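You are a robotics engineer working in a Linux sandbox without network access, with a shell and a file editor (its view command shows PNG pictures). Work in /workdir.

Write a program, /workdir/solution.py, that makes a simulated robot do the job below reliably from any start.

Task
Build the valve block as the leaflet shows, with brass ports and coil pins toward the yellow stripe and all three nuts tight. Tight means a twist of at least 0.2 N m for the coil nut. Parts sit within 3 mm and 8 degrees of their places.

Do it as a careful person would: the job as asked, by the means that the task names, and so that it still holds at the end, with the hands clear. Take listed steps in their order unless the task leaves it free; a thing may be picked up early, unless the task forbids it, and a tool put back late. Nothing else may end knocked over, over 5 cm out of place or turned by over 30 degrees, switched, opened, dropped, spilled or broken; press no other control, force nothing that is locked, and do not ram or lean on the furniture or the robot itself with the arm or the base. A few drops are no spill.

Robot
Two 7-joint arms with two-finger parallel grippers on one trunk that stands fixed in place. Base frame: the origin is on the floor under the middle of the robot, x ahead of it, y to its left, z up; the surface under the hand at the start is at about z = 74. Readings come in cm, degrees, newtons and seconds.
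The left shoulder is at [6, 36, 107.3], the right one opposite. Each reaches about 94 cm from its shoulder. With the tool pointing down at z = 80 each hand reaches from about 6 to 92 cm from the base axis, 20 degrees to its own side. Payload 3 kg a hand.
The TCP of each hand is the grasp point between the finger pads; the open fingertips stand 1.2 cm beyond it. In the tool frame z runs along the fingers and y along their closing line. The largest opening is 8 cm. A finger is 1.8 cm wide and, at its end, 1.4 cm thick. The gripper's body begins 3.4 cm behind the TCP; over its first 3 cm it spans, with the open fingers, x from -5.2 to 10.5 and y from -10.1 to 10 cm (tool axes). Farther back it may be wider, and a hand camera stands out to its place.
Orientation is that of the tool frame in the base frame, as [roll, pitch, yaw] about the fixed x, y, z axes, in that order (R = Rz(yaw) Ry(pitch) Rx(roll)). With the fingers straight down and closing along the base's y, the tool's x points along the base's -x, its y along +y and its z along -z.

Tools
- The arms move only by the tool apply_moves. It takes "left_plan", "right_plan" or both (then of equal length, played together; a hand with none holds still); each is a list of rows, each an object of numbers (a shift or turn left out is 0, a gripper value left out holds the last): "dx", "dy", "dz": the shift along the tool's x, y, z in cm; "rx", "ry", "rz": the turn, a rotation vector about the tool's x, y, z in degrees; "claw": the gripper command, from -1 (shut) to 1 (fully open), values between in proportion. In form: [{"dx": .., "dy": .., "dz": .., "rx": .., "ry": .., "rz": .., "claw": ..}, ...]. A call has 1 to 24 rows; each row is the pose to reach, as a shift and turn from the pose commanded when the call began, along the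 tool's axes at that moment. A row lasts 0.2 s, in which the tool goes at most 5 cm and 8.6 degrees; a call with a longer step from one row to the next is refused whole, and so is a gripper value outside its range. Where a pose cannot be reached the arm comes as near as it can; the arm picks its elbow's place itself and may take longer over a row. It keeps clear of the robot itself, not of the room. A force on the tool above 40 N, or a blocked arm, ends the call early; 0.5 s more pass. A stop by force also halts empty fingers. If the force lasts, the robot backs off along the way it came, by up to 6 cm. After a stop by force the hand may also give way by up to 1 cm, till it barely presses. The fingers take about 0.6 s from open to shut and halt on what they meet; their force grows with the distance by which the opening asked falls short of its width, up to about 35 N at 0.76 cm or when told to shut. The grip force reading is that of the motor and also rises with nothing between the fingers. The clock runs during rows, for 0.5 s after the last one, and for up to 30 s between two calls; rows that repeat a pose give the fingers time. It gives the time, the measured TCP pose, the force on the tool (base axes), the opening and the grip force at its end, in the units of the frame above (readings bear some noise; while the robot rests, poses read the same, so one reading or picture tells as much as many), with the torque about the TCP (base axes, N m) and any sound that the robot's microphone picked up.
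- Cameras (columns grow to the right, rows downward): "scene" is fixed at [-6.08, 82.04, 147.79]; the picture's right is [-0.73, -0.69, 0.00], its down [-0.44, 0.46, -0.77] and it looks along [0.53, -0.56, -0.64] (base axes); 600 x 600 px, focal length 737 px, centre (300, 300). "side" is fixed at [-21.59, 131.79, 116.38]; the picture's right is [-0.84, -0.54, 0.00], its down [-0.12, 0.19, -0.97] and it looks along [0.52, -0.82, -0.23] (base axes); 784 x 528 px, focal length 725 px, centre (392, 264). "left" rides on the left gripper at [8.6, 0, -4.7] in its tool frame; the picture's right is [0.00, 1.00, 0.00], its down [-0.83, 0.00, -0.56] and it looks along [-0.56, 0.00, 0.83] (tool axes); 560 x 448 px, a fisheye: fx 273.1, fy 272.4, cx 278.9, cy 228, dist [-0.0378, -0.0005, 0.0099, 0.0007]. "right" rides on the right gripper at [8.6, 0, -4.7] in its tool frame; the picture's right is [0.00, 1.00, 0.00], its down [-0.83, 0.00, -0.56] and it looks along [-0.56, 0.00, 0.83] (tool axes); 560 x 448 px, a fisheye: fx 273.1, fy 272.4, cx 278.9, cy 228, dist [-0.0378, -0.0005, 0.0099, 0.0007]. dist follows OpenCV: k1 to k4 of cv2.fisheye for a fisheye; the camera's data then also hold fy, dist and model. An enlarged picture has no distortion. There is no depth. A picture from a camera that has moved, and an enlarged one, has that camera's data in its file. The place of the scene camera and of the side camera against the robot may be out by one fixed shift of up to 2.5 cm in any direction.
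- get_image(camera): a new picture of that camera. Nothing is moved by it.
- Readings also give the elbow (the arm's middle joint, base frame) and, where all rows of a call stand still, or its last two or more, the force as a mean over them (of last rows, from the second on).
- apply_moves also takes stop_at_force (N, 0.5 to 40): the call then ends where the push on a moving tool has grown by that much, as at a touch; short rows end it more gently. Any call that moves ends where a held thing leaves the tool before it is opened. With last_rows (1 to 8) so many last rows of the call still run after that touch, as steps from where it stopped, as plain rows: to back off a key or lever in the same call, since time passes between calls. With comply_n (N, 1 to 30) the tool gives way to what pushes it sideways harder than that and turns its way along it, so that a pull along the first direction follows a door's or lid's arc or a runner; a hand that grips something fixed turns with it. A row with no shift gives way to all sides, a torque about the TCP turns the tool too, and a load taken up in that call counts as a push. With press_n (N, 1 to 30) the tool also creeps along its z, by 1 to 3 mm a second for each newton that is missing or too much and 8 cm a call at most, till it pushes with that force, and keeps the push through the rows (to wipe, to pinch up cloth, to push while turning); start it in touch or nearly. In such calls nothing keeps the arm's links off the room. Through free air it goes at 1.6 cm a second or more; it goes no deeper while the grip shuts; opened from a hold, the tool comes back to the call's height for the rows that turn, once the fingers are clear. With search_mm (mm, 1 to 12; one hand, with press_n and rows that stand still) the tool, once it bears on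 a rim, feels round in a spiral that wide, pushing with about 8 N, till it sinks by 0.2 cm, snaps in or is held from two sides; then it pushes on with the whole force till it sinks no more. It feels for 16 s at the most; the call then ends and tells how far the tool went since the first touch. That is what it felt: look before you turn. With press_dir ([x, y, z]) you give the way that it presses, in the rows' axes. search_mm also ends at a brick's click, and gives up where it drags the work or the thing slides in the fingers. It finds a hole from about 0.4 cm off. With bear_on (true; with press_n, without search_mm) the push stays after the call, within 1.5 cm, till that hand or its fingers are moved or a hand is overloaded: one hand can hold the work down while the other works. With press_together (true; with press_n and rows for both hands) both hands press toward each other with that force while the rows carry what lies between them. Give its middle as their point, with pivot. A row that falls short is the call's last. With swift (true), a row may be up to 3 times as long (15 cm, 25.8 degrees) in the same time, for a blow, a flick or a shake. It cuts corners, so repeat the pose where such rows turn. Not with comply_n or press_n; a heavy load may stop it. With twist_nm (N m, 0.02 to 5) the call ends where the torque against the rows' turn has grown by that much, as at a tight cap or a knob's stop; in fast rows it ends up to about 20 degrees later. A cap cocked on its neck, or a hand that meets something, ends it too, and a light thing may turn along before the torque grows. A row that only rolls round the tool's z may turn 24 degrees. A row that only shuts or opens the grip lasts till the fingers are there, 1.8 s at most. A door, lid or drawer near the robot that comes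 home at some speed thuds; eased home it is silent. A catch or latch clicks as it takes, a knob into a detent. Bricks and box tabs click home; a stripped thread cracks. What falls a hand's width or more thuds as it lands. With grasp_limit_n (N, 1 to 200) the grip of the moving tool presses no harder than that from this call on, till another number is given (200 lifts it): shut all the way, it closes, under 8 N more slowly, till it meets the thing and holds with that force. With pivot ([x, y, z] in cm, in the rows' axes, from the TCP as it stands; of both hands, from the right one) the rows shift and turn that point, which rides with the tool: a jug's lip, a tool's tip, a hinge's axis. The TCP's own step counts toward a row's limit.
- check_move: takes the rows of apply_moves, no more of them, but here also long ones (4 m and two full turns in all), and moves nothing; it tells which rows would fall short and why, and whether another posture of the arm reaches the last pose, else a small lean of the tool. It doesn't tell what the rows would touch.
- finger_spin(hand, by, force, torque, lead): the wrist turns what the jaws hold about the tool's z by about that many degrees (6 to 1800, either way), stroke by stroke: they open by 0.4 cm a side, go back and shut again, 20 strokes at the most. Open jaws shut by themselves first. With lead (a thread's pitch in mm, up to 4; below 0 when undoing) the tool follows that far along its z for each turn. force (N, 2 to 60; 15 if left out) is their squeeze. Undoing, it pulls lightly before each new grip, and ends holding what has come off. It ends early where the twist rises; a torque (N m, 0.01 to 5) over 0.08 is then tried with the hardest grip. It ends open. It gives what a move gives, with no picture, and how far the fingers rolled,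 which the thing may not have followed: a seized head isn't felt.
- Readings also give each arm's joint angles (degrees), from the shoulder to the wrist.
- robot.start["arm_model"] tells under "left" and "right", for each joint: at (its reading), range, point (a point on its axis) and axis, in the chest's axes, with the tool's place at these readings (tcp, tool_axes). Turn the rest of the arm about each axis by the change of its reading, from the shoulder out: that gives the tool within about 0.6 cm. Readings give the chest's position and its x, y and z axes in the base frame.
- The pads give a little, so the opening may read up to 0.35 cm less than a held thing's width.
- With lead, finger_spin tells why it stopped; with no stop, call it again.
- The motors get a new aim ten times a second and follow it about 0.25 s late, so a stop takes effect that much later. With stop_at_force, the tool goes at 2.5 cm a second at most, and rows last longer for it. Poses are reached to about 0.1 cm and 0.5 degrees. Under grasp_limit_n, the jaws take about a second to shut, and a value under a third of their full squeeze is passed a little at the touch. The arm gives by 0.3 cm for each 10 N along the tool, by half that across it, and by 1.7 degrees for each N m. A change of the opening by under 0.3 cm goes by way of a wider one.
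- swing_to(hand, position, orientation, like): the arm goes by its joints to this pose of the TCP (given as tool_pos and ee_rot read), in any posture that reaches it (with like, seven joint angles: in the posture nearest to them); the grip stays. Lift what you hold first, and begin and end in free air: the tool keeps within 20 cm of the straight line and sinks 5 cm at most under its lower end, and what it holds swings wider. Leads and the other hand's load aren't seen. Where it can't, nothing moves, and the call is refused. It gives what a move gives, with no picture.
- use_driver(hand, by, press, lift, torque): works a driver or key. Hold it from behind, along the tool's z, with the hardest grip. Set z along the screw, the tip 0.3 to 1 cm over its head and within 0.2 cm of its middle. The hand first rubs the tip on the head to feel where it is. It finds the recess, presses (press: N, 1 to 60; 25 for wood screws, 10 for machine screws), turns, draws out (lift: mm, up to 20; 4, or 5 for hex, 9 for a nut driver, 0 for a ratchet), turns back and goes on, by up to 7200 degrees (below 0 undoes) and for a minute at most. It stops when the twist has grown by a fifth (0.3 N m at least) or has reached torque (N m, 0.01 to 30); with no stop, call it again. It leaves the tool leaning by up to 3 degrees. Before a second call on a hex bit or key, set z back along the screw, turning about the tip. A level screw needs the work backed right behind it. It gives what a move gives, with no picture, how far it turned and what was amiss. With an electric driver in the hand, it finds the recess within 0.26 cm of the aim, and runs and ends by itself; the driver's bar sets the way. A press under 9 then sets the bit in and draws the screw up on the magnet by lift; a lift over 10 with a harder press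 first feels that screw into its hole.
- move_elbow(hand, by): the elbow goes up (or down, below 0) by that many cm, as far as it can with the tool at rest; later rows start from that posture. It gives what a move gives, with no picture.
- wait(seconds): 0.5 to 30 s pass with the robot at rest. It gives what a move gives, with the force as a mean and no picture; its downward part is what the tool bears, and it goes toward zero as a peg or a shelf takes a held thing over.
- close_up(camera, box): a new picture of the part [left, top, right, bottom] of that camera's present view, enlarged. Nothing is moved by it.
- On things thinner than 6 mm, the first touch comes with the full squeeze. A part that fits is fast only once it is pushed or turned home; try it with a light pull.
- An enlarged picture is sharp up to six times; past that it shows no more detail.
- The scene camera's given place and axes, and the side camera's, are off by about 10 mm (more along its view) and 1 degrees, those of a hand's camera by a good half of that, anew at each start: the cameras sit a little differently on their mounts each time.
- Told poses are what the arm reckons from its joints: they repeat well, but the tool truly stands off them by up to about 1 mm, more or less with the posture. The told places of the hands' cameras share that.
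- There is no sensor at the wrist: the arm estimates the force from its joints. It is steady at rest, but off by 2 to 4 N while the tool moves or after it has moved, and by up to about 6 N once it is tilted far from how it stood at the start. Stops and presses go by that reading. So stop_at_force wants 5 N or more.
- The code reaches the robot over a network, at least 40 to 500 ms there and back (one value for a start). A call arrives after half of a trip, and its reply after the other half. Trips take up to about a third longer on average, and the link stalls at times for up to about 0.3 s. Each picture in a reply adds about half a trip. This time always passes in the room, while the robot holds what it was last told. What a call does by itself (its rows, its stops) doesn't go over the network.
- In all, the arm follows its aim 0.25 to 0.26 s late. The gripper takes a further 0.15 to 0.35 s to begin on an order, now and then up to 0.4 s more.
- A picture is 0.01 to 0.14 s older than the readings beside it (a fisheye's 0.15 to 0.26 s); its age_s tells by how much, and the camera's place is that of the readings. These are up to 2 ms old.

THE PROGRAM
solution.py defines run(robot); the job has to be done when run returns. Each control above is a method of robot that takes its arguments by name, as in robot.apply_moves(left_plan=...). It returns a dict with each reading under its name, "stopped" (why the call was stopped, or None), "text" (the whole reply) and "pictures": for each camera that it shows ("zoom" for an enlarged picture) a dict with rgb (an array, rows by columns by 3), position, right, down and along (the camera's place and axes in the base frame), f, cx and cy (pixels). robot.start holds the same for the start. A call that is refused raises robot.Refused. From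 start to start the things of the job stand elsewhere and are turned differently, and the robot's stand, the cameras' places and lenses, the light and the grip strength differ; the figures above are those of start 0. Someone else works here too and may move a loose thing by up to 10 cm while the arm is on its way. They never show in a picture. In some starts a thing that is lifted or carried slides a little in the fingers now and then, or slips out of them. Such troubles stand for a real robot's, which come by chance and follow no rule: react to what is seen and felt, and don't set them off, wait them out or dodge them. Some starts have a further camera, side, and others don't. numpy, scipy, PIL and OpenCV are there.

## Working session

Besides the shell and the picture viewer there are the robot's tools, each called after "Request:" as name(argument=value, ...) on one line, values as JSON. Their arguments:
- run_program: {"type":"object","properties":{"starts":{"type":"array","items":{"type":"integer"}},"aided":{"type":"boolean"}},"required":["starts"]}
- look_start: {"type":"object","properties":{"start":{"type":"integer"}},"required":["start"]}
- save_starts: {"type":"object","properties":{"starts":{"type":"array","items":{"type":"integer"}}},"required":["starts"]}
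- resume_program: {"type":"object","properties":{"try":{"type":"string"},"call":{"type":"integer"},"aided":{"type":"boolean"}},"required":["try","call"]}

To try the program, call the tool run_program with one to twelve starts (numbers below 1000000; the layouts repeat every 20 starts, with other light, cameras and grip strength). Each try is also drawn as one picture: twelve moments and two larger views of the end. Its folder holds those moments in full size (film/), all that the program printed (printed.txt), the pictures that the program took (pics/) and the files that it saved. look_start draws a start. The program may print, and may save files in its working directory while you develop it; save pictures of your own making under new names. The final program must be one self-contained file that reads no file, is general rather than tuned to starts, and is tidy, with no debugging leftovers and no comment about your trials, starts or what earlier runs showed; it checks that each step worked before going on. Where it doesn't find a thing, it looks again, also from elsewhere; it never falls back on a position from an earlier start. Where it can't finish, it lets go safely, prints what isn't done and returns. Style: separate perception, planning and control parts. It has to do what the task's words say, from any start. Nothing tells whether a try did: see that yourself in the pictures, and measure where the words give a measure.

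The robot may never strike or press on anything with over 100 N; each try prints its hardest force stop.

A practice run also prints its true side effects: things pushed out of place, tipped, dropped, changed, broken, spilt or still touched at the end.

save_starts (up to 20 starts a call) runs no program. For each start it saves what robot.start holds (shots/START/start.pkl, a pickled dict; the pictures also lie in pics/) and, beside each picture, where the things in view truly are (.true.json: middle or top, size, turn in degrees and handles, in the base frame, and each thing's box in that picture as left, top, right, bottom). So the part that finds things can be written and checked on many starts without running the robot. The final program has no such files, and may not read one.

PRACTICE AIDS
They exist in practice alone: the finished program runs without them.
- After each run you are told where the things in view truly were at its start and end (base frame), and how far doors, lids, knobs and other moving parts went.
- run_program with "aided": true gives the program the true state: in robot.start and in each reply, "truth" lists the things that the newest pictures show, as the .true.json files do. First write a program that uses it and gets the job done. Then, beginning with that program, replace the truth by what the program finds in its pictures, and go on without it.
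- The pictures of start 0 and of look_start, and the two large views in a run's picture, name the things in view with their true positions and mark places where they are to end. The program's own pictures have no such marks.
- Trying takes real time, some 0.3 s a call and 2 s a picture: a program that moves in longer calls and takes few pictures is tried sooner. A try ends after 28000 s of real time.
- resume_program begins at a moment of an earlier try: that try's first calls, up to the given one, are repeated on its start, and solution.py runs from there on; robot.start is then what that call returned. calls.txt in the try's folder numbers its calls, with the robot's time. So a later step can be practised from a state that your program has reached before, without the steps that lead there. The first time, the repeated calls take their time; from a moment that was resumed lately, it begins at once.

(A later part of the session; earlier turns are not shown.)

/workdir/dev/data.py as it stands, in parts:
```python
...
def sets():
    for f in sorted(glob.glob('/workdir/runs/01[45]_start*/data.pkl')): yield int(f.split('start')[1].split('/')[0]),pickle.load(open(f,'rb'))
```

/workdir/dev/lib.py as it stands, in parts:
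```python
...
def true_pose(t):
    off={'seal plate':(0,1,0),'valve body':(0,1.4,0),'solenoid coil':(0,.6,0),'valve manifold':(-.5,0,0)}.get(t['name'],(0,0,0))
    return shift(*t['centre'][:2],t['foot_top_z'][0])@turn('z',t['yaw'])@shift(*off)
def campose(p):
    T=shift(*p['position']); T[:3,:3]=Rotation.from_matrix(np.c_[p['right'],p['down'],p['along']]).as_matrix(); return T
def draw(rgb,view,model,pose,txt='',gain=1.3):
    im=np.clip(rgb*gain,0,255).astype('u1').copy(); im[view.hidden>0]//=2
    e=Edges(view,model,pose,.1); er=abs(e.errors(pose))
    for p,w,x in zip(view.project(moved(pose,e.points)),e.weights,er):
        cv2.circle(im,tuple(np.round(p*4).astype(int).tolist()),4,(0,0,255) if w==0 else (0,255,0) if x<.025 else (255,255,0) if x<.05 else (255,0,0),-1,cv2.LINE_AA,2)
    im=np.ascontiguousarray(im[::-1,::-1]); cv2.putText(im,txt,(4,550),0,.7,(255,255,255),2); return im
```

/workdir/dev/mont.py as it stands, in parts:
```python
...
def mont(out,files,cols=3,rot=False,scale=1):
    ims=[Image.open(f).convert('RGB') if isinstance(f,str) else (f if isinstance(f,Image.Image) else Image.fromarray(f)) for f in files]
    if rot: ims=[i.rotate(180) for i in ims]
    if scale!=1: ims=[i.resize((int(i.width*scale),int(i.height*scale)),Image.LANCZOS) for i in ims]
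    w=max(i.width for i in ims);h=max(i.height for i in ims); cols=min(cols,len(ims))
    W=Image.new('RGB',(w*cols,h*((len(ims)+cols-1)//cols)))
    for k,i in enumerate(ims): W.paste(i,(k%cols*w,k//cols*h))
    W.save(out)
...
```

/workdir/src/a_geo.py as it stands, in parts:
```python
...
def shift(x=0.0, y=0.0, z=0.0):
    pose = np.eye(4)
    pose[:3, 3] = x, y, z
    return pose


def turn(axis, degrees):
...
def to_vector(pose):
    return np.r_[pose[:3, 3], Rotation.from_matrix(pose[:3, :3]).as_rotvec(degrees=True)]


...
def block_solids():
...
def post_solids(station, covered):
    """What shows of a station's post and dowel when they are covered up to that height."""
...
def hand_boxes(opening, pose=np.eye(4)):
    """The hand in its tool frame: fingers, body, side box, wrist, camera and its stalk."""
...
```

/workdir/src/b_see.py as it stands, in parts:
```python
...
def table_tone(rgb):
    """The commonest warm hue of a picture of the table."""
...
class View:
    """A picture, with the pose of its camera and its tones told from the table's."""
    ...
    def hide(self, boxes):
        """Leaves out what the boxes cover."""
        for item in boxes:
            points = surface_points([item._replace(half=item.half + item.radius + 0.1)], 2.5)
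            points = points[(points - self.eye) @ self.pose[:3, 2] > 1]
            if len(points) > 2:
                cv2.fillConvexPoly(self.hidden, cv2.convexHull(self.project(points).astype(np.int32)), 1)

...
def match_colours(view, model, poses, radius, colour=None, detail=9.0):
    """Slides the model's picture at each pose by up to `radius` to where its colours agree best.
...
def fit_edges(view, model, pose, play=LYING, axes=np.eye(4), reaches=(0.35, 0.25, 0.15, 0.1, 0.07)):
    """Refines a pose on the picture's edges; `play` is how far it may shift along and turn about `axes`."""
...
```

```bash
cd /workdir && cat src/b_see.py
```

```text
# ======================================================================================
# Perception
# ======================================================================================

# How redness, blueness and lightness change on the way into a solid of that colour.
EDGE_SIGNS = {"green": (-0.6, -0.2, 0), "red": (0.6, 0, 0), "blue": (-0.3, 0.6, 0),
              "yellow": (0.1, -1.0, 0), "grey": (-0.8, 2.0, 0), "black": (0, 0.5, -0.7)}


def ramp(values, zero, one):
    return np.clip((values - zero) / (one - zero), 0, 1)


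def tones(rgb):
    """Log redness, blueness and lightness of each pixel."""
    smooth = cv2.GaussianBlur(rgb.astype(np.float32), (0, 0), 0.8) + 8
    red, green, blue = np.log(smooth).transpose(2, 0, 1)
    return np.dstack([red - green, blue - green, np.log(smooth.mean(2))])


def table_tone(rgb):
    """The commonest warm hue of a picture of the table."""
    pixels = tones(rgb).reshape(-1, 3)
    pixels = pixels[pixels[:, 0] - pixels[:, 1] > 0.08]
    hue = np.median(pixels[:, :2], 0)
    for _ in range(5):
        hue = np.median(pixels[norm(pixels[:, :2] - hue, axis=1) < 0.06, :2], 0)
    return hue


class View:
    """A picture, with the pose of its camera and its tones told from the table's."""

    def __init__(self, picture, pose, table_hue):
        self.pose, self.eye = pose, pose[:3, 3]
        self.focal = np.array([picture["f"], picture.get("fy", picture["f"])])
        self.centre = np.array([picture["cx"], picture["cy"]])
        self.distortion = picture["dist"] if picture.get("model") == "fisheye" else None
        self.tones = tones(picture["rgb"])
        self.tones[..., :2] -= table_hue
        table = norm(self.tones[..., :2], axis=2) < 0.06
        self.tones[..., 2] -= np.median(self.tones[table if table.mean() > 0.02 else ..., 2])
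        self.hidden = np.zeros(table.shape, np.uint8)

    def bent(self, angle):
        return angle * np.polyval([*self.distortion[::-1], 1], angle ** 2)

    def project(self, points):
        local = (np.asarray(points) - self.eye) @ self.pose[:3, :3]
        across, depth = local[..., :2], local[..., 2:]
        if self.distortion is None:
            return across / np.maximum(depth, 0.5) * self.focal + self.centre
        radius = norm(across, axis=-1, keepdims=True) + 1e-9
        return across / radius * self.bent(np.arctan2(radius, depth)) * self.focal + self.centre

    def on_level(self, pixel, height):
        """The point at that height which a pixel shows."""
        across = (np.asarray(pixel) - self.centre) / self.focal
        if self.distortion is not None:
            angles = np.linspace(0, 1.5, 300)
            across = across * np.tan(np.interp(norm(across), self.bent(angles), angles)) / (norm(across) + 1e-9)
        ray = self.pose[:3, :3] @ np.r_[across, 1]
        return self.eye + ray * (height - self.eye[2]) / min(ray[2], -1e-3)

    def pixels_per_cm(self, point):
        return self.focal[0] / norm(point - self.eye)

    def hide(self, boxes):
        """Leaves out what the boxes cover."""
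        for item in boxes:
            points = surface_points([item._replace(half=item.half + item.radius + 0.1)], 2.5)
            points = points[(points - self.eye) @ self.pose[:3, 2] > 1]
            if len(points) > 2:
                cv2.fillConvexPoly(self.hidden, cv2.convexHull(self.project(points).astype(np.int32)), 1)

    def likeness(self, colour):
        """From 0 to 1, how well each pixel has that colour."""
        red, blue, light = self.tones.transpose(2, 0, 1)
        if colour == "hole":
            return 1 - self.likeness("green")
        if colour == "table":
            return ramp(np.hypot(red, blue), 0.11, 0.05) * ramp(light, -1.5, -1.1)
        if colour == "green":
            return ramp(red, -0.2, -0.45) * ramp(blue, 0.2, 0.05)
        if colour == "blue":
            return ramp(blue, 0.3, 0.5) * ramp(red, -0.2, -0.4)
        if colour == "red":
            return ramp(red, 0.3, 0.6) * ramp(blue, -0.3, -0.1)
        if colour == "yellow":
            return ramp(blue, -0.1, -0.28) * ramp(red, -0.3, -0.15) * ramp(red, 0.7, 0.5)
        plain = ramp(blue, 0.02, 0.08) * ramp(blue, 0.5, 0.35) * ramp(abs(red + 0.05), 0.35, 0.2)
        if colour == "black":
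            very_dark = ramp(light, -0.9, -1.3) * ramp(np.hypot(red, blue - 0.1), 0.4, 0.25)
            return np.maximum(plain * ramp(light, -0.1, -0.5), very_dark)
        return plain * ramp(light, -1.0, -0.5)


def sample(image, pixels, outside=0):
    pixels = np.asarray(pixels, np.float32)
    values = cv2.remap(image, pixels.reshape(len(pixels), -1, 2), None, cv2.INTER_LINEAR, borderValue=outside)
    return values.reshape(pixels.shape[:-1] + image.shape[2:])


def outlines(view, model, pose):
    """The shapes of a model, hindmost first, each with its outline in pixels and in the model.

    A model is a list of groups of convex solids, the lowest group first.
    """
    eye = moved(inv(pose), view.eye)
    for group in model:
        for solid in sorted(group, key=lambda solid: -norm(solid.points.mean(0) - eye)):
            for shape in [solid, *(mark for mark in solid.marks if mark.normal @ (eye - mark.points[0]) > 0.5)]:
                pixels = view.project(moved(pose, shape.points))
                hull = cv2.convexHull(pixels.astype(np.float32), returnPoints=False).ravel()
                yield shape, pixels[hull], shape.points[hull]


def fill(image, polygon, value):
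    cv2.fillConvexPoly(image, np.round(polygon * 8).astype(np.int32), value, shift=3)


Match = namedtuple("Match", "score quality pose")


def match_colours(view, model, poses, radius, colour=None, detail=9.0):
    """Slides the model's picture at each pose by up to `radius` to where its colours agree best.

    The score is the area explained, and the quality its share of the model's area.
    More of `colour` right round the model counts against it.
    """
    middle = model[0][0].points.mean(0)
    scale = view.pixels_per_cm(moved(poses[0], middle))
    shrink = max(1, round(scale / detail))
    reach, border, rim = int(radius * scale / shrink) + 1, 250, int(0.7 * scale / shrink) + 2
    names = sorted({shape.colour for group in model for solid in group for shape in (solid, *solid.marks)} - {None})

    def reduced(image):
        image = (image * (view.hidden == 0)).astype(np.float32)
        return np.pad(cv2.resize(image, None, fx=1 / shrink, fy=1 / shrink, interpolation=cv2.INTER_AREA), border)

    votes = [reduced(2 * view.likeness(name) - 1) for name in names]
    spill = reduced(view.likeness(colour)) if colour else None
    matches = []
    for pose in poses:
        shapes = [(shape, (pixels + 0.5) / shrink - 0.5 + border) for shape, pixels, _ in outlines(view, model, pose)]
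        every = np.concatenate([pixels for _, pixels in shapes])
        low, high = every.min(0).astype(int) - rim, every.max(0).astype(int) + rim + 2
        if low.min() < reach or (high + reach > votes[0].shape[::-1]).any():
            continue
        labels = np.zeros((high - low)[::-1], np.uint8)
        for shape, pixels in shapes:
            fill(labels, pixels - low, names.index(shape.colour) + 1 if shape.colour else 255)
        window = np.s_[low[1] - reach:high[1] + reach, low[0] - reach:high[0] + reach]
        layers = [(vote, labels == index + 1) for index, vote in enumerate(votes)]
        area = sum(mask.sum() for _, mask in layers)
        if colour:
            distance = cv2.distanceTransform((labels == 0).astype(np.uint8), cv2.DIST_L2, 3)
            layers.append((spill, -0.5 * ((distance > 1) & (distance <= rim))))
        scores = sum(cv2.matchTemplate(image[window], mask.astype(np.float32), cv2.TM_CCORR) for image, mask in layers)
        _, best, _, where = cv2.minMaxLoc(scores)
        centre = moved(pose, middle)
        target = view.on_level(view.project(centre) + (np.array(where) - reach) * shrink, centre[2])
        matches.append(Match(best * (shrink / scale) ** 2, best / area, shift(*(target - centre)) @ pose))
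    return sorted(matches, key=lambda match: -match.score)


class Edges:
    """Points on a model's outlines, each paired with the edge next to it in the picture."""

    def __init__(self, view, model, pose, reach):
        self.view = view
        covered, rows = view.hidden.copy(), [np.zeros((0, 11))]
        for shape, pixels, points in reversed(list(outlines(view, model, pose))):
            if shape.weight and len(pixels) > 2:
                rows.append(self.visible_samples(shape, pixels, points, covered))
            fill(covered, pixels, 1)
            cv2.polylines(covered, [np.round(pixels).astype(np.int32)], True, 1, 3)
        points, pixels, normals, signs, weights = np.split(np.concatenate(rows), [3, 5, 7, 10], axis=1)
        if len(points) < 12:
            raise Failure("the thing is out of sight")
        self.cm_per_pixel = (moved(pose, points) - view.eye) @ view.pose[:3, 2] / view.focal[0]
        offsets, strength = self.find(pixels, normals, signs, max(3, int(reach / np.median(self.cm_per_pixel))))
        self.points, self.normals, self.targets = points, normals, pixels + offsets[:, None] * normals
        self.expected = weights.ravel()
        self.weights = self.expected * ramp(strength, 0.04, 0.12)

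    @staticmethod
    def visible_samples(shape, pixels, points, covered):
        steps = np.roll(pixels, -1, 0) - pixels
        lengths = norm(steps, axis=1) + 1e-9
        ends = np.cumsum(lengths)
        along = np.linspace(0, ends[-1], max(8, int(ends[-1] / 5)), endpoint=False)
        side = np.searchsorted(ends, along, side="right")
        share = (1 - (ends[side] - along) / lengths[side])[:, None]
        at = pixels[side] + share * steps[side]
        sign = EDGE_SIGNS.get(shape.colour if isinstance(shape, Solid) else None, (0, 0, 0))
        rows = np.c_[points[side] + share * (np.roll(points, -1, 0) - points)[side], at,
                     steps[side][:, ::-1] * (1, -1) / lengths[side, None], np.tile([*sign, shape.weight], (len(at), 1))]
        inside = (at > 8).all(1) & (at < np.array(covered.shape[::-1]) - 9).all(1)
        return rows[inside & (sample(covered, at) == 0)]

    def find(self, pixels, normals, signs, reach):
        """Offset and strength of the best edge along each outward normal."""
        offsets = np.arange(-reach - 2, reach + 3)
        lines = pixels[:, None] + offsets[:, None] * normals[:, None]
        tangents = normals[:, None, ::-1] * (1, -1)
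        profile = np.mean([sample(self.view.tones, lines + step * tangents) for step in (-2, 0, 2)], 0)
        change = profile[:, :-2] - profile[:, 2:]
        strength = np.where(signs.any(1)[:, None], np.einsum("ijk,ik->ij", change, signs), norm(change, axis=2))
        before, here, after = strength[:, :-2], strength[:, 1:-1], strength[:, 2:]
        peaks = np.where((here >= before) & (here > after), np.maximum(here, 0), 0)
        best = np.arange(len(peaks)), (peaks * np.exp(-(offsets[2:-2] / reach) ** 2)).argmax(1)
        between = 0.5 * (after - before)[best] / np.maximum((2 * here - before - after)[best], 1e-6)
        return offsets[2:-2][best[1]] + np.clip(between, -0.5, 0.5), peaks[best]

    def errors(self, pose):
        misses = self.view.project(moved(pose, self.points)) - self.targets
        return np.einsum("ij,ij->i", misses, self.normals) * self.cm_per_pixel

    def residuals(self, pose, tolerance):
        """Weighted errors in which far misses count for little."""
        errors = self.errors(pose) / tolerance
        return np.sign(errors) * np.sqrt(self.weights * np.log1p(errors ** 2))

    def agreement(self, pose):
        """The share of the outlines that has an edge right on it."""
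        close = abs(self.errors(pose)) < np.maximum(0.05, 1.2 * self.cm_per_pixel)
        return self.weights[close].sum() / self.expected.sum()


Fit = namedtuple("Fit", "agreement pose")
LYING = (1.0, 1.0, 0.02, 0, 0, 20.0)


def fit_edges(view, model, pose, play=LYING, axes=np.eye(4), reaches=(0.35, 0.25, 0.15, 0.1, 0.07)):
    """Refines a pose on the picture's edges; `play` is how far it may shift along and turn about `axes`."""
    play = np.array(play, float)
    pivot = axes.copy()
    pivot[:3, 3] = moved(pose, model[0][0].points.mean(0))
    local, values = inv(pivot) @ pose, np.zeros((play > 0).sum())

    def posed(values):
        vector = np.zeros(6)
        vector[play > 0] = values
        return pivot @ to_pose(vector * play) @ local

    for reach in reaches:
        edges = Edges(view, model, posed(values), reach)
        values = least_squares(lambda v: np.r_[edges.residuals(posed(v), reach / 3), 4 * v], values,
                               method="lm", xtol=1e-4, ftol=1e-4).x
    return Fit(edges.agreement(posed(values)), posed(values))


def calibrate(views, model, pose):
    """The error of a camera's mount that lets all its views of one thing agree, and that thing's fit."""
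    play = np.array([1, 1, 1, 1, 1, 1, 3, 3, 0.1, 20])
    values = np.zeros(10)

    def thing(values):
        return pose @ to_pose(np.r_[values[6:9], 0, 0, values[9]])

    def as_seen(view, values):
        return view.pose @ inv(to_pose(values[:6])) @ inv(view.pose) @ thing(values)

    seen = [fit.pose for _, fit in views]
    for reach, tolerance in ((0.1, 1.0), (0.25, 0.08), (0.12, 0.04), (0.08, 0.025)):
        edges = [Edges(view, model, guess, reach) for (view, _), guess in zip(views, seen)]
        values = least_squares(
            lambda v: np.concatenate([*(e.residuals(as_seen(e.view, v), tolerance) for e in edges),
                                      0.1 / tolerance * v / play]), values, method="lm", xtol=1e-5, ftol=1e-5).x
        seen = [as_seen(view, values) for view, _ in views]
    return to_pose(values[:6]), Fit(min(e.agreement(guess) for e, guess in zip(edges, seen)), thing(values))
```

```bash
cd /workdir && cat src/c_kin.py src/e_ctl.py; cat dev/collect.py dev/data.py dev/lib.py dev/t_cal.py
```

```text
# ======================================================================================
# Planning
# ======================================================================================

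TRAVEL_HEIGHT = TABLE + 14.0


def surface_points(boxes, spacing):
    points = []
    for item in boxes:
        axes = [np.linspace(-1, 1, int(np.ceil(2 * half / spacing)) + 1) for half in item.half]
        grid = np.stack(np.meshgrid(*axes), -1).reshape(-1, 3)
        points.append(moved(item.pose, grid[abs(grid).max(1) == 1] * item.half))
    return np.concatenate(points)


@functools.cache
def hand_points(opening):
    boxes = hand_boxes(opening)
    fine, coarse = surface_points(boxes, 0.8), surface_points(boxes, 2.5)
    return np.r_[fine[fine[:, 2] > -7.5], coarse[coarse[:, 2] <= -7.5]]


def clearance(points, obstacles, most=10.0):
    """The least distance from the points to the obstacles, counted up to `most`."""
    low, high = points.min(0), points.max(0)
    for item in obstacles:
        centre = item.pose[:3, 3]
        if norm(centre - np.clip(centre, low, high)) - norm(item.half) - item.radius < most:
            outside = np.maximum(abs((points - centre) @ item.pose[:3, :3]) - item.half, 0)
            most = min(most, np.sqrt(np.einsum("ij,ij->i", outside, outside).min()) - item.radius)
    return most


def hand_clearance(pose, opening, obstacles):
    return clearance(moved(pose, hand_points(round(opening, 1))), obstacles)


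def lowest_point(pose, opening):
    return moved(pose, hand_points(round(opening, 1)))[:, 2].min()


class Chain:
    """The kinematics of one arm."""

    LINK_RADIUS = 8.0

    def __init__(self, start, side):
        model = start["arm_model"][side]
        chest = shift(*start["chest position"])
        chest[:3, :3] = np.transpose(start["chest axes"])
        self.outward = 1.0 if side == "left" else -1.0
        self.zero = np.array(model["at"])
        self.low, self.high = np.transpose(model["range"])
        self.points = moved(chest, model["point"])
        self.axes = np.array(model["axis"]) @ chest[:3, :3].T
        self.tool = chest @ shift(*model["tcp"])
        self.tool[:3, :3] = Rotation.from_matrix(chest[:3, :3] @ np.transpose(model["tool_axes"])).as_matrix()
        self.shoulder = self.points[0]

    def forward(self, joints):
        """The tool's pose, and a point and the axis of each joint."""
        pose, points, axes = np.eye(4), [], []
        for point, axis, angle in zip(self.points, self.axes, np.radians(joints - self.zero)):
            points.append(pose[:3, :3] @ point + pose[:3, 3])
            axes.append(pose[:3, :3] @ axis)
            pose[:3, :3] = pose[:3, :3] @ cv2.Rodrigues(axis * angle)[0]
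            pose[:3, 3] = points[-1] - pose[:3, :3] @ point
        return pose @ self.tool, np.array(points), np.array(axes)

    def solve(self, goal, joints, elbow_up=False):
        """The joint angles nearest to `joints` that give the pose, or None."""
        weights = np.array([1, 1, 0.1 if elbow_up else 1, 1, 1, 1, 1])
        for _ in range(30):
            pose, points, axes = self.forward(joints)
            twist = cv2.Rodrigues(goal[:3, :3] @ pose[:3, :3].T)[0].ravel()
            error = np.r_[(goal[:3, 3] - pose[:3, 3]) / 40, twist]
            if norm(error) < 2e-3:
                return joints
            jacobian = np.c_[np.cross(axes, pose[:3, 3] - points) / 40, axes].T * weights
            step = weights * (jacobian.T @ np.linalg.solve(jacobian @ jacobian.T + 1e-4 * np.eye(6), error))
            joints = joints + np.degrees(step) / max(1.0, abs(step).max() / 0.5)
        return None

    def slack(self, joints):
        """How many degrees a posture keeps from its limits and from a stretched elbow."""
        if joints is None:
            return -np.inf
        return min((joints - self.low).min(), (self.high - joints).min(), joints[3] - 34)

    def posture(self, pose):
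        """The elbow-up posture for a pose, or None where it is not within easy reach."""
        offset = pose[:3, 3] - self.shoulder
        roll = self.outward * self.describe(pose)[5] - 45
        if norm(offset - 21 * pose[:3, 2]) > 80 or not self.low[6] - 10 < roll < self.high[6] + 10:
            return None
        seed = np.array([-self.outward * heading(offset), 30, 0, 110, 0, 40, roll])
        joints = self.solve(pose, seed, elbow_up=True)
        return joints if self.slack(joints) > 6 else None

    def forearm(self, joints):
        points = self.forward(joints)[1]
        return np.linspace(points[3], points[4], 7)

    def describe(self, pose):
        """Position, lean and the wrist's roll from the middle of its range."""
        axis = np.cross(-UP, pose[:3, 2])
        lean = axis / max(norm(axis), 1e-9) * np.degrees(np.arctan2(norm(axis), -pose[2, 2]))
        yaw = heading(-to_pose(np.r_[0, 0, 0, -lean])[:3, :3] @ pose[:3, 0])
        roll = wrapped(yaw - heading(pose[:3, 3] - self.shoulder) + 45 * self.outward)
        return np.r_[pose[:3, 3], lean[:2], roll]

    def compose(self, values):
        yaw = values[5] + heading(values[:3] - self.shoulder) - 45 * self.outward
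        return to_pose(np.r_[values[:5], 0]) @ hand_pose((0, 0, 0), yaw)

    def line(self, start, goal, step=4.5):
        """Poses along a straight line, with the wrist rolling the way that it is able to."""
        a, b = self.describe(start), self.describe(goal)
        count = max(1, int(np.ceil(norm(b[:3] - a[:3]) / step)))
        while True:
            poses = [self.compose(values) for values in np.linspace(a, b, count + 1)]
            largest = max(gap(p, q)[1] for p, q in zip(poses, poses[1:]))
            if largest <= 8.2:
                return poses[1:]
            count = int(np.ceil(count * largest / 8.0))


def plan_route(chain, joints, start, goal, opening, obstacles):
    """Poses that lead up, across and down to the goal, clear of the obstacles."""
    margin = min(2.0, *(hand_clearance(pose, opening, obstacles) - 0.3 for pose in (start, goal)))

    def over(pose, height, back):
        return shift(-back, 0, max(0.0, height - pose[2, 3])) @ pose

    def free(poses):
        if any(hand_clearance(pose, opening, obstacles) < margin for pose in poses):
            return False
        posture, least = joints, min(2.0, chain.slack(joints) - 1)
        for pose in poses:
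            posture = chain.solve(pose, posture)
            if chain.slack(posture) < least or clearance(chain.forearm(posture), obstacles) < chain.LINK_RADIUS:
                return False
        return True

    detours = itertools.product((0, 8, 18), (0, 10, 22), (0, 10, 22))
    for lift, back_start, back_goal in sorted(detours, key=sum):
        height = TRAVEL_HEIGHT + lift
        stops = [start, over(start, height, 0), over(start, height, back_start),
                 over(goal, height, back_goal), over(goal, height, 0), goal]
        poses = [pose for a, b in zip(stops, stops[1:]) if not near(a, b, 1e-3, 1e-3) for pose in chain.line(a, b)]
        if free(poses):
            return poses or [goal]
    raise Failure("no clear way for the arm")


# ======================================================================================
# Control
# ======================================================================================

OPEN, SHUT = 4.2, 0.0


class Arm:
    """One arm with its gripper and camera."""

    def __init__(self, robot, side, readings):
        self.robot, self.side, self.readings = robot, side, readings
        self.chain = Chain(robot.start, side)
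        self.aim = self.pose
        self.camera = HandCamera(robot, side, lambda: self.pose)

    def reading(self, name):
        return np.array(self.readings[f"{self.side}_{name}"], float)

    @property
    def pose(self):
        pose = shift(*self.reading("tool_pos"))
        pose[:3, :3] = Rotation.from_euler("xyz", self.reading("ee_rot"), degrees=True).as_matrix()
        return pose

    @property
    def joints(self):
        return self.reading("joint angles")

    @property
    def width(self):
        return float(self.reading("width"))

    def note(self, reply):
        """Takes in a reply and tells why the call was stopped, if it was."""
        self.readings.update(reply)
        if reply["stopped"] or not near(self.aim, self.pose, 0.8, 2.0):
            self.aim = self.pose
            return reply["stopped"] or "the arm fell short"
        return None

    def follow(self, poses, opening=None, **options):
        for first in range(0, len(poses), 20):
            batch = poses[first:first + 20]
            rows = [dict(zip(("dx", "dy", "dz", "rx", "ry", "rz"), to_vector(inv(self.aim) @ pose).tolist()))
                    for pose in batch]
            if opening is not None:
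                rows[0]["claw"] = opening / 4 - 1
            reply = self.robot.apply_moves(**{self.side + "_plan": rows}, **options)
            self.aim = batch[-1]
            stopped = self.note(reply)
            if stopped:
                return stopped
        return None

    def slide(self, goal, step=4.5, **options):
        return self.follow(self.chain.line(self.aim, goal, step), **options)

    def grip(self, opening):
        self.follow([self.aim], opening)

    def boxes(self):
        """The room that this arm takes up."""
        links = [Box(shift(*point), np.zeros(3), Chain.LINK_RADIUS) for point in self.chain.forearm(self.joints)]
        return hand_boxes(self.width, self.pose) + links

import pickle
def fish(c,X):
    X=np.atleast_2d(X); r=np.hypot(X[:,0],X[:,1])+1e-12; t=np.arctan2(r,X[:,2]); k=c['dist']
    td=t*(1+k[0]*t**2+k[1]*t**4+k[2]*t**6+k[3]*t**8)
    return np.c_[c['cx']+c['f']*td*X[:,0]/r, c['cy']+c['fy']*td*X[:,1]/r]
class HandCamera:
    def __init__(s,robot,side,pose):
        s.c=c=robot.start['pictures'][side]; T=shift(*c['position']); T[:3,:3]=np.c_[c['right'],c['down'],c['along']]; s.mount=inv(pose())@T
def true_pose(t):
    off={'seal plate':(0,1,0),'valve body':(0,1.4,0),'solenoid coil':(0,.6,0),'valve manifold':(-.5,0,0)}.get(t['name'],(0,0,0))
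    return shift(*t['centre'][:2],t['foot_top_z'][0])@turn('z',t['yaw'])@shift(*off)
def run(robot):
    rd=dict(robot.start); A={s:Arm(robot,s,rd) for s in('left','right')}; D=[]; K=[]; truth={}
    def upd(rep):
        for t in [t for t in rep['truth'] if 'size' in t and 'yaw' in t]: truth[t['name'],round(t['centre'][0]),round(t['centre'][1])]=t
    upd(robot.start)
    def obst(a):
        o=[]
        for t in truth.values():
            s=np.array(t['size'])
            if t['name']=='leaflet': o.append(box((-21,0,0),(21,3,30),true_pose(t)@shift(0,-9.65,0)@turn('x',-28)))
            else: o.append(Box(shift(*t['centre'])@turn('z',t['yaw']),s/2))
        return o+A['left' if a.side=='right' else 'right'].boxes()
    def go(a,T,op=OPEN):
        try: P=plan_route(a.chain,a.joints,a.aim,T,op,obst(a))
        except Failure: print('noroute',a.side,a.chain.describe(T).round()); return False
        q=q0=a.joints
        for p in P: q=a.chain.solve(p,q)
        st=a.follow(P,op); K.append((a.side,q0,P,q,a.joints))
        if st: print('STOP',a.side,st,a.joints)
        return not st
    def snap(a,tag,P=None,rad=6,t=None):
        if P is None: rep=robot.get_image(camera=a.side); pic=rep['pictures'][a.side]; upd(rep)
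        else:
            X=moved(inv(a.pose@a.camera.mount),P); c=a.camera.c; u=fish(c,X)[0]; r=c['f']*np.arctan(rad/norm(X))
            bx=[int(max(0,u[0]-r)),int(max(0,u[1]-r)),int(min(560,u[0]+r)),int(min(448,u[1]+r))]
            rep=robot.close_up(camera=a.side,box=bx); pic=rep['pictures']['zoom']; pic['box']=bx
        D.append(dict(tag=tag,side=a.side,pic=pic,tool=a.pose,width=a.width,truth=rep['truth'],t=t))
    L,R=A['left'],A['right']
    go(R,hand_pose((40,-30,108),0,15),0); go(L,hand_pose((40,48,108),0,15),0); snap(R,'wide'); snap(L,'wide')
    go(R,hand_pose((50,-8,108),0,15),0); snap(R,'wide'); go(R,hand_pose((40,-30,108),0,15))
    go(L,hand_pose((50,20,108),0,15),0); snap(L,'wide')
    M=[t for t in truth.values() if t['name']=='valve manifold'][0]; c=moved(true_pose(M),(0,0,3))
    for a in (L,R):
        az=heading(c-a.chain.shoulder)
        for roll,pitch,dist in ((0,30,22),(-100,10,19),(100,10,19),(30,-5,22)):
            T=hand_pose((0,0,0),az-45*a.chain.outward+roll,pitch); C=T@a.camera.mount
            T=shift(*(c-dist*C[:3,2]-C[:3,3]))@T
            T=raised(T,max(0,TABLE+11-lowest_point(T,OPEN)))
            if a.chain.posture(T) is not None and hand_clearance(T,OPEN,obst(a))>1.5 and go(a,T): snap(a,'cal',c,11,M)
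        seen=set()
        for t in list(truth.values()):
            n=t['name']
            if n in (('seal plate','valve body') if a is L else ('solenoid coil','coil nut')) and (n=='valve body' or n not in seen):
                for f in np.random.permutation([90,-90]):
                    T=hand_pose(np.r_[t['centre'][:2],82],t['yaw']+f)
                    if a.chain.posture(T) is not None and hand_clearance(T,OPEN,obst(a))>1.5 and go(a,T):
                        snap(a,n,t['centre'],6,t); seen.add(n); break
        go(a,hand_pose((40,48 if a is L else -30,108),0,15))
    pickle.dump(dict(D=D,K=K,truth=list(truth.values()),start=robot.start),open('data.pkl','wb'))
    print(len(D),'max q err',np.max([abs(k[3]-k[4]).max() for k in K]).round(),'elbow',min(R.chain.forward(k[4])[1][3][1] for k in K if k[0]=='right').round())
import pickle,glob,sys,numpy as np
sys.path.insert(0,'/workdir/dev')
from mont import mont
np.set_printoptions(precision=2,suppress=True,linewidth=200)
def sets():
    for f in sorted(glob.glob('/workdir/runs/01[45]_start*/data.pkl')): yield int(f.split('start')[1].split('/')[0]),pickle.load(open(f,'rb'))
from data import *
import time
for f in ('a_geo','b_see','c_kin'): exec(open(f'/workdir/src/{f}.py').read())
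def true_pose(t):
    off={'seal plate':(0,1,0),'valve body':(0,1.4,0),'solenoid coil':(0,.6,0),'valve manifold':(-.5,0,0)}.get(t['name'],(0,0,0))
    return shift(*t['centre'][:2],t['foot_top_z'][0])@turn('z',t['yaw'])@shift(*off)
def campose(p):
    T=shift(*p['position']); T[:3,:3]=Rotation.from_matrix(np.c_[p['right'],p['down'],p['along']]).as_matrix(); return T
def draw(rgb,view,model,pose,txt='',gain=1.3):
    im=np.clip(rgb*gain,0,255).astype('u1').copy(); im[view.hidden>0]//=2
    e=Edges(view,model,pose,.1); er=abs(e.errors(pose))
    for p,w,x in zip(view.project(moved(pose,e.points)),e.weights,er):
        cv2.circle(im,tuple(np.round(p*4).astype(int).tolist()),4,(0,0,255) if w==0 else (0,255,0) if x<.025 else (255,255,0) if x<.05 else (255,0,0),-1,cv2.LINE_AA,2)
    im=np.ascontiguousarray(im[::-1,::-1]); cv2.putText(im,txt,(4,550),0,.7,(255,255,255),2); return im
from lib import *
model=[block_solids(),sum([post_solids(s,2.8) for s in range(3)],[])]
ims=[]; C={}
for s,d in sets():
    for h in('left','right'):
        t0=time.time()
        X=[x for x in d['D'] if x['side']==h]; hue=table_tone(X[1]['pic']['rgb']); X=[x for x in X if x['tag']=='cal']; V=[]; Q=[]
        for x in X:
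            v=View(x['pic'],campose(x['pic']),hue); v.hide(hand_boxes(x['width'],x['tool'])[:7]); T=true_pose(x['t'])
            m=match_colours(v,model,[shift(z=z)@T@turn('z',a) for a in(-4,0,4) for z in(-1,0,1)],3)[0]
            f=fit_edges(v,model,m.pose,(2,2,2,2,2,20)); V.append((v,f)); Q.append(m.quality)
        E,F=calibrate(V,model,V[0][1].pose@shift(z=74-V[0][1].pose[2,3]) if 0 else T); C[s,h]=(E,hue)
        print(s,h[0],np.array(Q),np.array([f.agreement for _,f in V]),'mount',to_vector(E),round(F.agreement,2),to_vector(inv(T)@F.pose)[[0,1,2,5]],round(time.time()-t0,1))
        for x,(v,f) in list(zip(X,V))[1:2]:
            v=View(x['pic'],campose(x['pic'])@E,hue); v.hide(hand_boxes(x['width'],x['tool'])[:7]); ims.append(draw(x['pic']['rgb'],v,model,F.pose))
pickle.dump(C,open('/workdir/dev/C.pkl','wb'))
mont('/workdir/view/a.png',ims[:6],3)
```

View /workdir/start0/pics/000_scene.png

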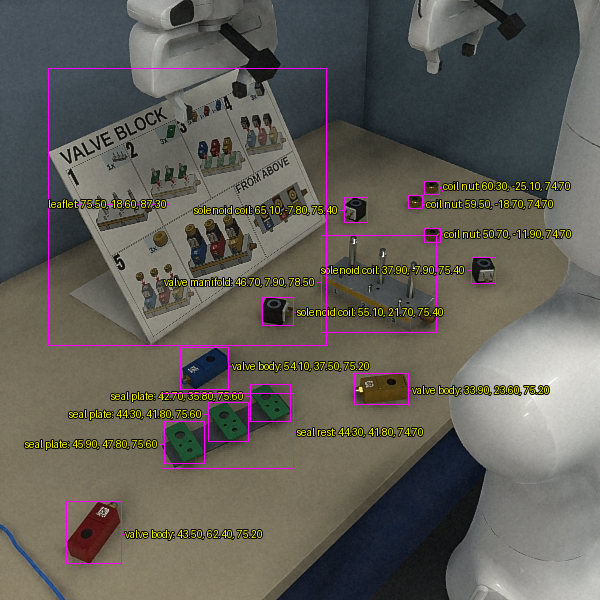

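View /workdir/view/a.png

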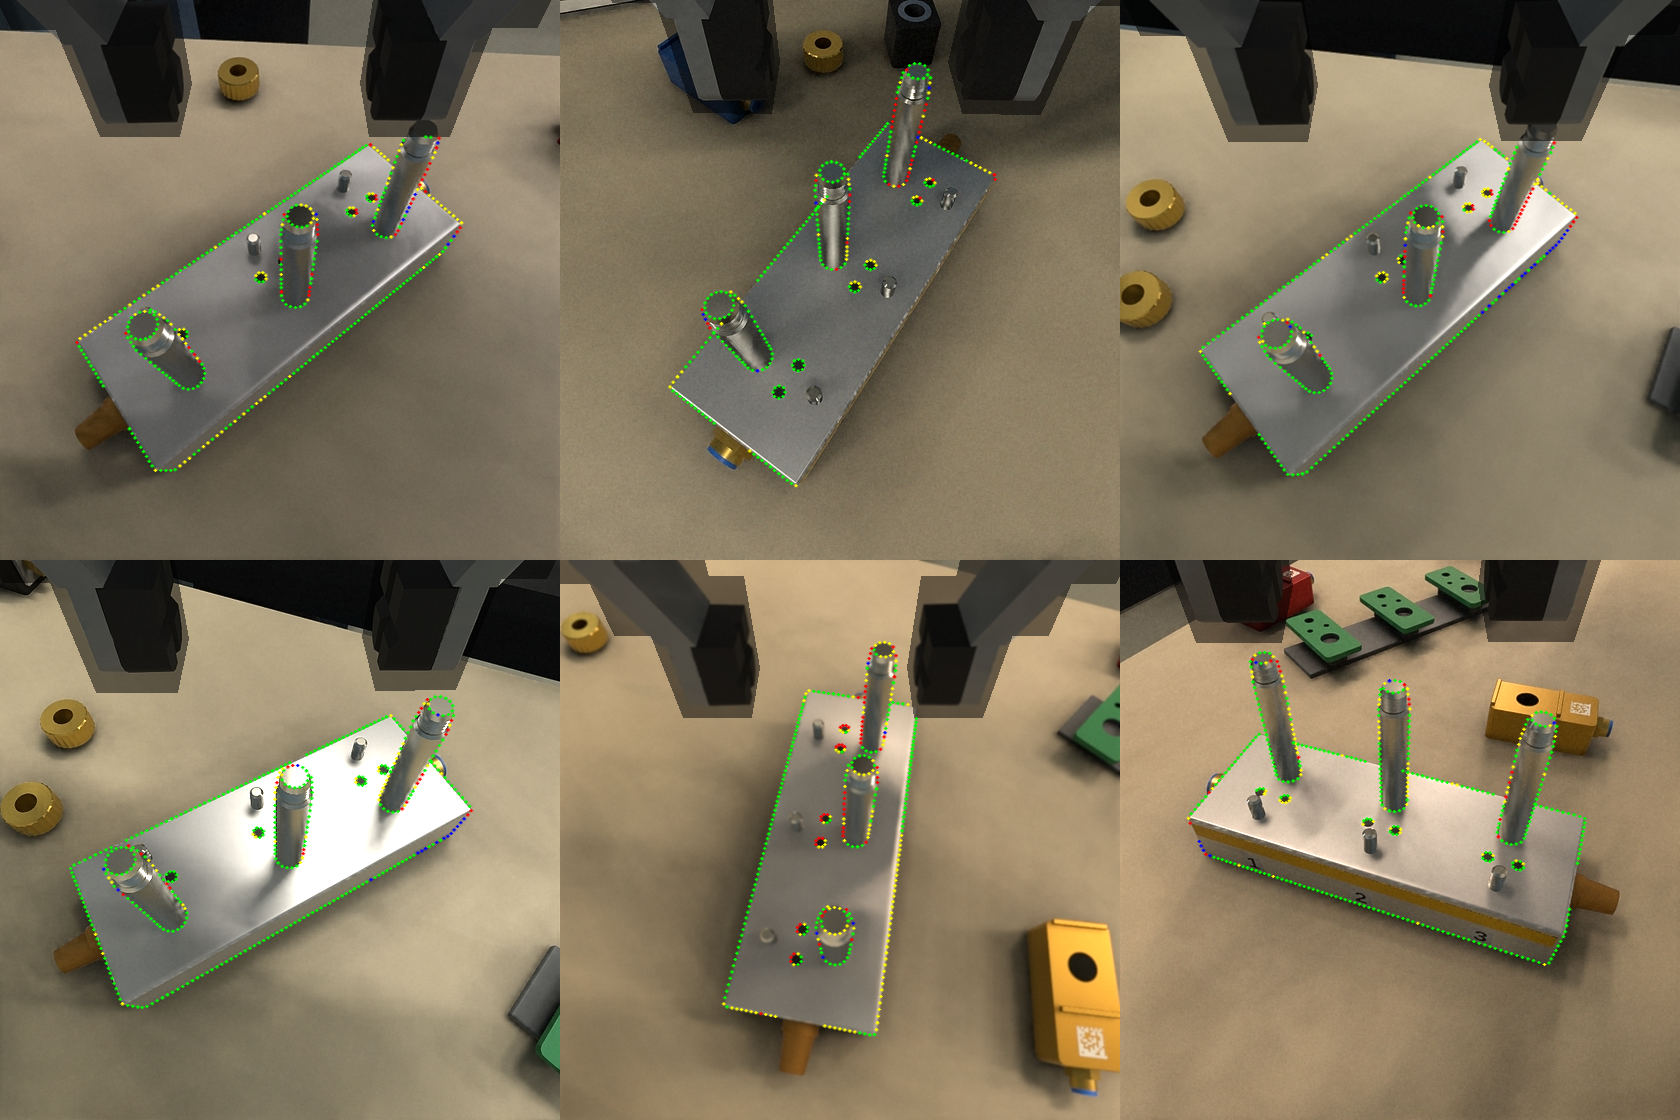

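```bash
cd /workdir && cat dev/mont.py; cat dev/base.py | head -120; ls runs/003_start0 runs/004_start0 runs/006_start0 runs/015_start21 shots/0 shots/0/pics; ls view
```

```text
import sys
from PIL import Image
def mont(out,files,cols=3,rot=False,scale=1):
    ims=[Image.open(f).convert('RGB') if isinstance(f,str) else (f if isinstance(f,Image.Image) else Image.fromarray(f)) for f in files]
    if rot: ims=[i.rotate(180) for i in ims]
    if scale!=1: ims=[i.resize((int(i.width*scale),int(i.height*scale)),Image.LANCZOS) for i in ims]
    w=max(i.width for i in ims);h=max(i.height for i in ims); cols=min(cols,len(ims))
    W=Image.new('RGB',(w*cols,h*((len(ims)+cols-1)//cols)))
    for k,i in enumerate(ims): W.paste(i,(k%cols*w,k//cols*h))
    W.save(out)
if __name__=='__main__':
    a=sys.argv[1:]; rot='-r' in a; a=[x for x in a if x!='-r']
    sc=[float(x[2:]) for x in a if x.startswith('-s')]; a=[x for x in a if not x.startswith('-s')]
    mont(a[0],a[2:],int(a[1]),rot,sc[0] if sc else 1)
import numpy as np, pickle, time, os
from scipy.spatial.transform import Rotation as Rot
from PIL import Image
class Bot:
    def __init__(s, robot):
        s.r=robot; s.last=robot.start; s.n=0; s.log=[]
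        s.cmd={h:s.pose(h) for h in('left','right')}
    def pose(s,h):
        return np.array(s.last[h+'_tool_pos'],float), Rot.from_euler('xyz',s.last[h+'_ee_rot'],degrees=True).as_matrix()
    def go(s,h,p,R=None,claw=None,step=4.5,**kw):
        while True:
            p0,R0=s.cmd[h]
            if R is None: R=R0
            d=R0.T@(np.array(p,float)-p0); rv=Rot.from_matrix(R0.T@R).as_rotvec(degrees=True)
            n=max(1,int(np.ceil(max(np.linalg.norm(d)/step,np.linalg.norm(rv)/8))))
            m=min(n,24); rows=[]
            for i in range(1,m+1):
                r=dict(zip(('dx','dy','dz','rx','ry','rz'),map(float,np.r_[d,rv]*i/n)))
                if claw is not None: r['claw']=claw
                rows.append(r)
            s.last=s.r.apply_moves(**{h+'_plan':rows},**kw)
            s.cmd[h]=(p0+R0@d*m/n, R0@Rot.from_rotvec(rv*m/n,degrees=True).as_matrix())
            if s.last['stopped']:
                s.cmd[h]=s.pose(h); return s.last
            if m==n: return s.last
    def save(s,name,rep,key):
        pic=rep['pictures'][key]
        Image.fromarray(pic['rgb']).save(name+'.png')
        pickle.dump(dict(pic=pic,read={k:v for k,v in s.last.items() if k not in('pictures',)},truth=rep.get('truth')),open(name+'.pkl','wb'))
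        return pic
def down(yaw,tilt=0):
    return Rot.from_euler('z',yaw,degrees=True).as_matrix()@np.diag([-1.,1,-1])@Rot.from_euler('y',tilt,degrees=True).as_matrix()
def cam_in_tool(start,h):
    p=np.array(start[h+'_tool_pos']);R=Rot.from_euler('xyz',start[h+'_ee_rot'],degrees=True).as_matrix();c=start['pictures'][h]
    return R.T@(c['position']-p), R.T@np.c_[c['right'],c['down'],c['along']]
def fish(c,X):
    X=np.atleast_2d(X); r=np.hypot(X[:,0],X[:,1])+1e-12; t=np.arctan2(r,X[:,2]); k=c['dist']
    td=t*(1+k[0]*t**2+k[1]*t**4+k[2]*t**6+k[3]*t**8)
    return np.c_[c['cx']+c['f']*td*X[:,0]/r, c['cy']+c['fy']*td*X[:,1]/r]
def zoom_at(b,h,name,P,rad):
    p,R=b.pose(h); ct,cR=cam_in_tool(b.r.start,h); C=p+R@ct; RC=R@cR
    X=RC.T@(np.array(P)-C); c=b.r.start['pictures'][h]; u=fish(c,X)[0]; r=c['f']*np.arctan(rad/np.linalg.norm(X))
    box=[int(max(0,u[0]-r)),int(max(0,u[1]-r)),int(min(560,u[0]+r)),int(min(448,u[1]+r))]
    rep=b.r.close_up(camera=h,box=box); rep['pictures']['zoom']['box']=box
    return b.save(name,rep,'zoom')
def view_pose(b,h,P,yaw,tilt,dist):
    ct,cR=cam_in_tool(b.r.start,h); R=down(yaw,tilt)
    return np.array(P)-dist*(R@cR[:,2])-R@ct, R
def claw(w): return w/4-1
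def show(b,h,tag):
    p,R=b.pose(h); c,Rc=b.cmd[h]; L=b.last
    print(f"{tag:10s} t={L['clock']} p={np.round(p,2)} err={np.round(p-c,2)} rerr={np.round(Rot.from_matrix(R@Rc.T).as_rotvec(degrees=True),2)} F={L[h+'_ft_force']} T={L[h+'_wrist_torque']} w={L[h+'_width']} g={L[h+'_finger_force']}",(L['stopped'] or '')[:70],{k:v for k,v in L.items() if not k.startswith(('stopped','left_','right_','chest','left joints','right joints')) and k not in('text','stopped','clock','truth','pictures')} or '')
def axes(y): y=np.radians(y); return np.array([np.cos(y),np.sin(y),0]),np.array([-np.sin(y),np.cos(y),0])
Z=np.array([0,0,1.])
def tr(b,name): 
    r=b.r.get_image(camera='scene'); print([(t['name'],t['centre'],t['yaw'],t['tilt']) for t in r['truth'] if abs(t['centre'][1]-7.9)<4])
runs/003_start0:
body0.pkl
body0.png
body1.pkl
body1.png
body2.pkl
body2.png
calls.txt
coil0.pkl
coil0.png
coil1.pkl
coil1.png
coil2.pkl
coil2.png
coil3.pkl
coil3.png
film
film.png
hand0.pkl
hand0.png
hand1.pkl
hand1.png
hand2.pkl
hand2.png
hand3.pkl
hand3.png
hand_side.pkl
hand_side.png
m0.pkl
m0.png
m1.pkl
m1.png
m2.pkl
m2.png
m3.pkl
m3.png
m4.pkl
m4.png
m5.pkl
m5.png
m6.pkl
m6.png
m7.pkl
m7.png
nut0.pkl
nut0.png
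nut1.pkl
nut1.png
pics
plate0.pkl
plate0.png
plate1.pkl
plate1.png
plate2.pkl
plate2.png
post0.pkl
post0.png
post1.pkl
post1.png
printed.txt
solution.py

runs/004_start0:
body_done.pkl
body_done.png
body_held.pkl
body_held.png
body_hover.pkl
body_hover.png
calls.txt
coil_done.pkl
coil_done.png
coil_held.pkl
coil_held.png
coil_hover.pkl
coil_hover.png
film
film.png
nut.pkl
nut.png
pics
plate_done.pkl
plate_done.png
plate_held.pkl
plate_held.png
plate_hover.pkl
plate_hover.png
printed.txt
solution.py

runs/006_start0:
calls.txt
film
film.png
nut_held.pkl
nut_held.png
nut_hover.pkl
nut_hover.png
nut_on.pkl
nut_on.png
nut_spin0.pkl
nut_spin0.png
nut_spin1.pkl
nut_spin1.png
nut_spin2.pkl
nut_spin2.png
nut_spin3.pkl
nut_spin3.png
nut_spin4.pkl
nut_spin4.png
pics
printed.txt
solution.py

runs/015_start21:
calls.txt
data.pkl
film
film.png
pics
printed.txt
solution.py

shots/0:
pics
start.pkl

shots/0/pics:
000_left.json
000_left.png
000_left.true.json
000_right.json
000_right.png
000_right.true.json
000_scene.json
000_scene.png
000_scene.true.json
000_side.json
000_side.png
000_side.true.json
a.png
b.png
sc0.png
sc12.png
sc18.png
sc6.png
```

```bash
cd /workdir/dev && sed -i "s/'valve manifold':(-.5,0,0)/'valve manifold':(-.6,0,0)/" lib.py && cat > t_v.py <<'E'
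from lib import *
model=[block_solids(),sum([post_solids(s,2.8) for s in range(3)],[])]
ims=[]
for s,d in sets():
    for h in('left','right'):
        X=[x for x in d['D'] if x['side']==h]; hue=table_tone(X[1]['pic']['rgb']); X=[x for x in X if x['tag']=='cal']; A=[]
        for x in X:
            v=View(x['pic'],campose(x['pic']),hue); v.hide(hand_boxes(x['width'],x['tool'])[:7]); T=true_pose(x['t'])
            m=match_colours(v,model,[shift(z=z)@T@turn('z',a) for a in(-4,0,4) for z in(-1,0,1)],3)[0]
            f=fit_edges(v,model,m.pose,(2,2,2,2,2,20)); A.append(f.agreement)
            ims.append((f.agreement,draw(x['pic']['rgb'],v,model,m.pose,f'{s}{h} {to_vector(inv(T)@m.pose).round(1)}'),draw(x['pic']['rgb'],v,model,f.pose,f'{f.agreement:.2f} {to_vector(inv(T)@f.pose).round(1)}')))
        print(s,h,np.array(A))
ims.sort(key=lambda a:a[0])
mont('/workdir/view/a.png',[i[1] for i in ims[:4]]+[i[2] for i in ims[:4]],4,scale=.85)
E
python3 t_v.py
```

```text
25 left [0.95 0.82 0.8  0.92]
25 right [0.93 0.94 0.87 0.89]
21 left [0.96 0.5  0.8 ]
21 right [0.78 0.83 0.89]
22 left [0.88 0.76 0.88 0.27]
22 right [0.97 0.28]
26 left [0.86 0.75 0.86 0.81]
26 right [0.95 0.93 0.86 0.81]
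29 left [0.74 0.9  0.87]
29 right [0.94 0.91 0.35 0.58]
32 left [0.95 0.96 0.96 0.89]
32 right [0.96 0.59 0.96 0.39]
33 left [0.77 0.62 0.74 0.67]
33 right [0.8  0.71 0.63]
35 left [0.97 0.84 0.83 0.91]
35 right [0.96 0.95 0.83 0.46]
37 left [0.87 0.79 0.87 0.88]
37 right [0.9  0.81 0.69]
```

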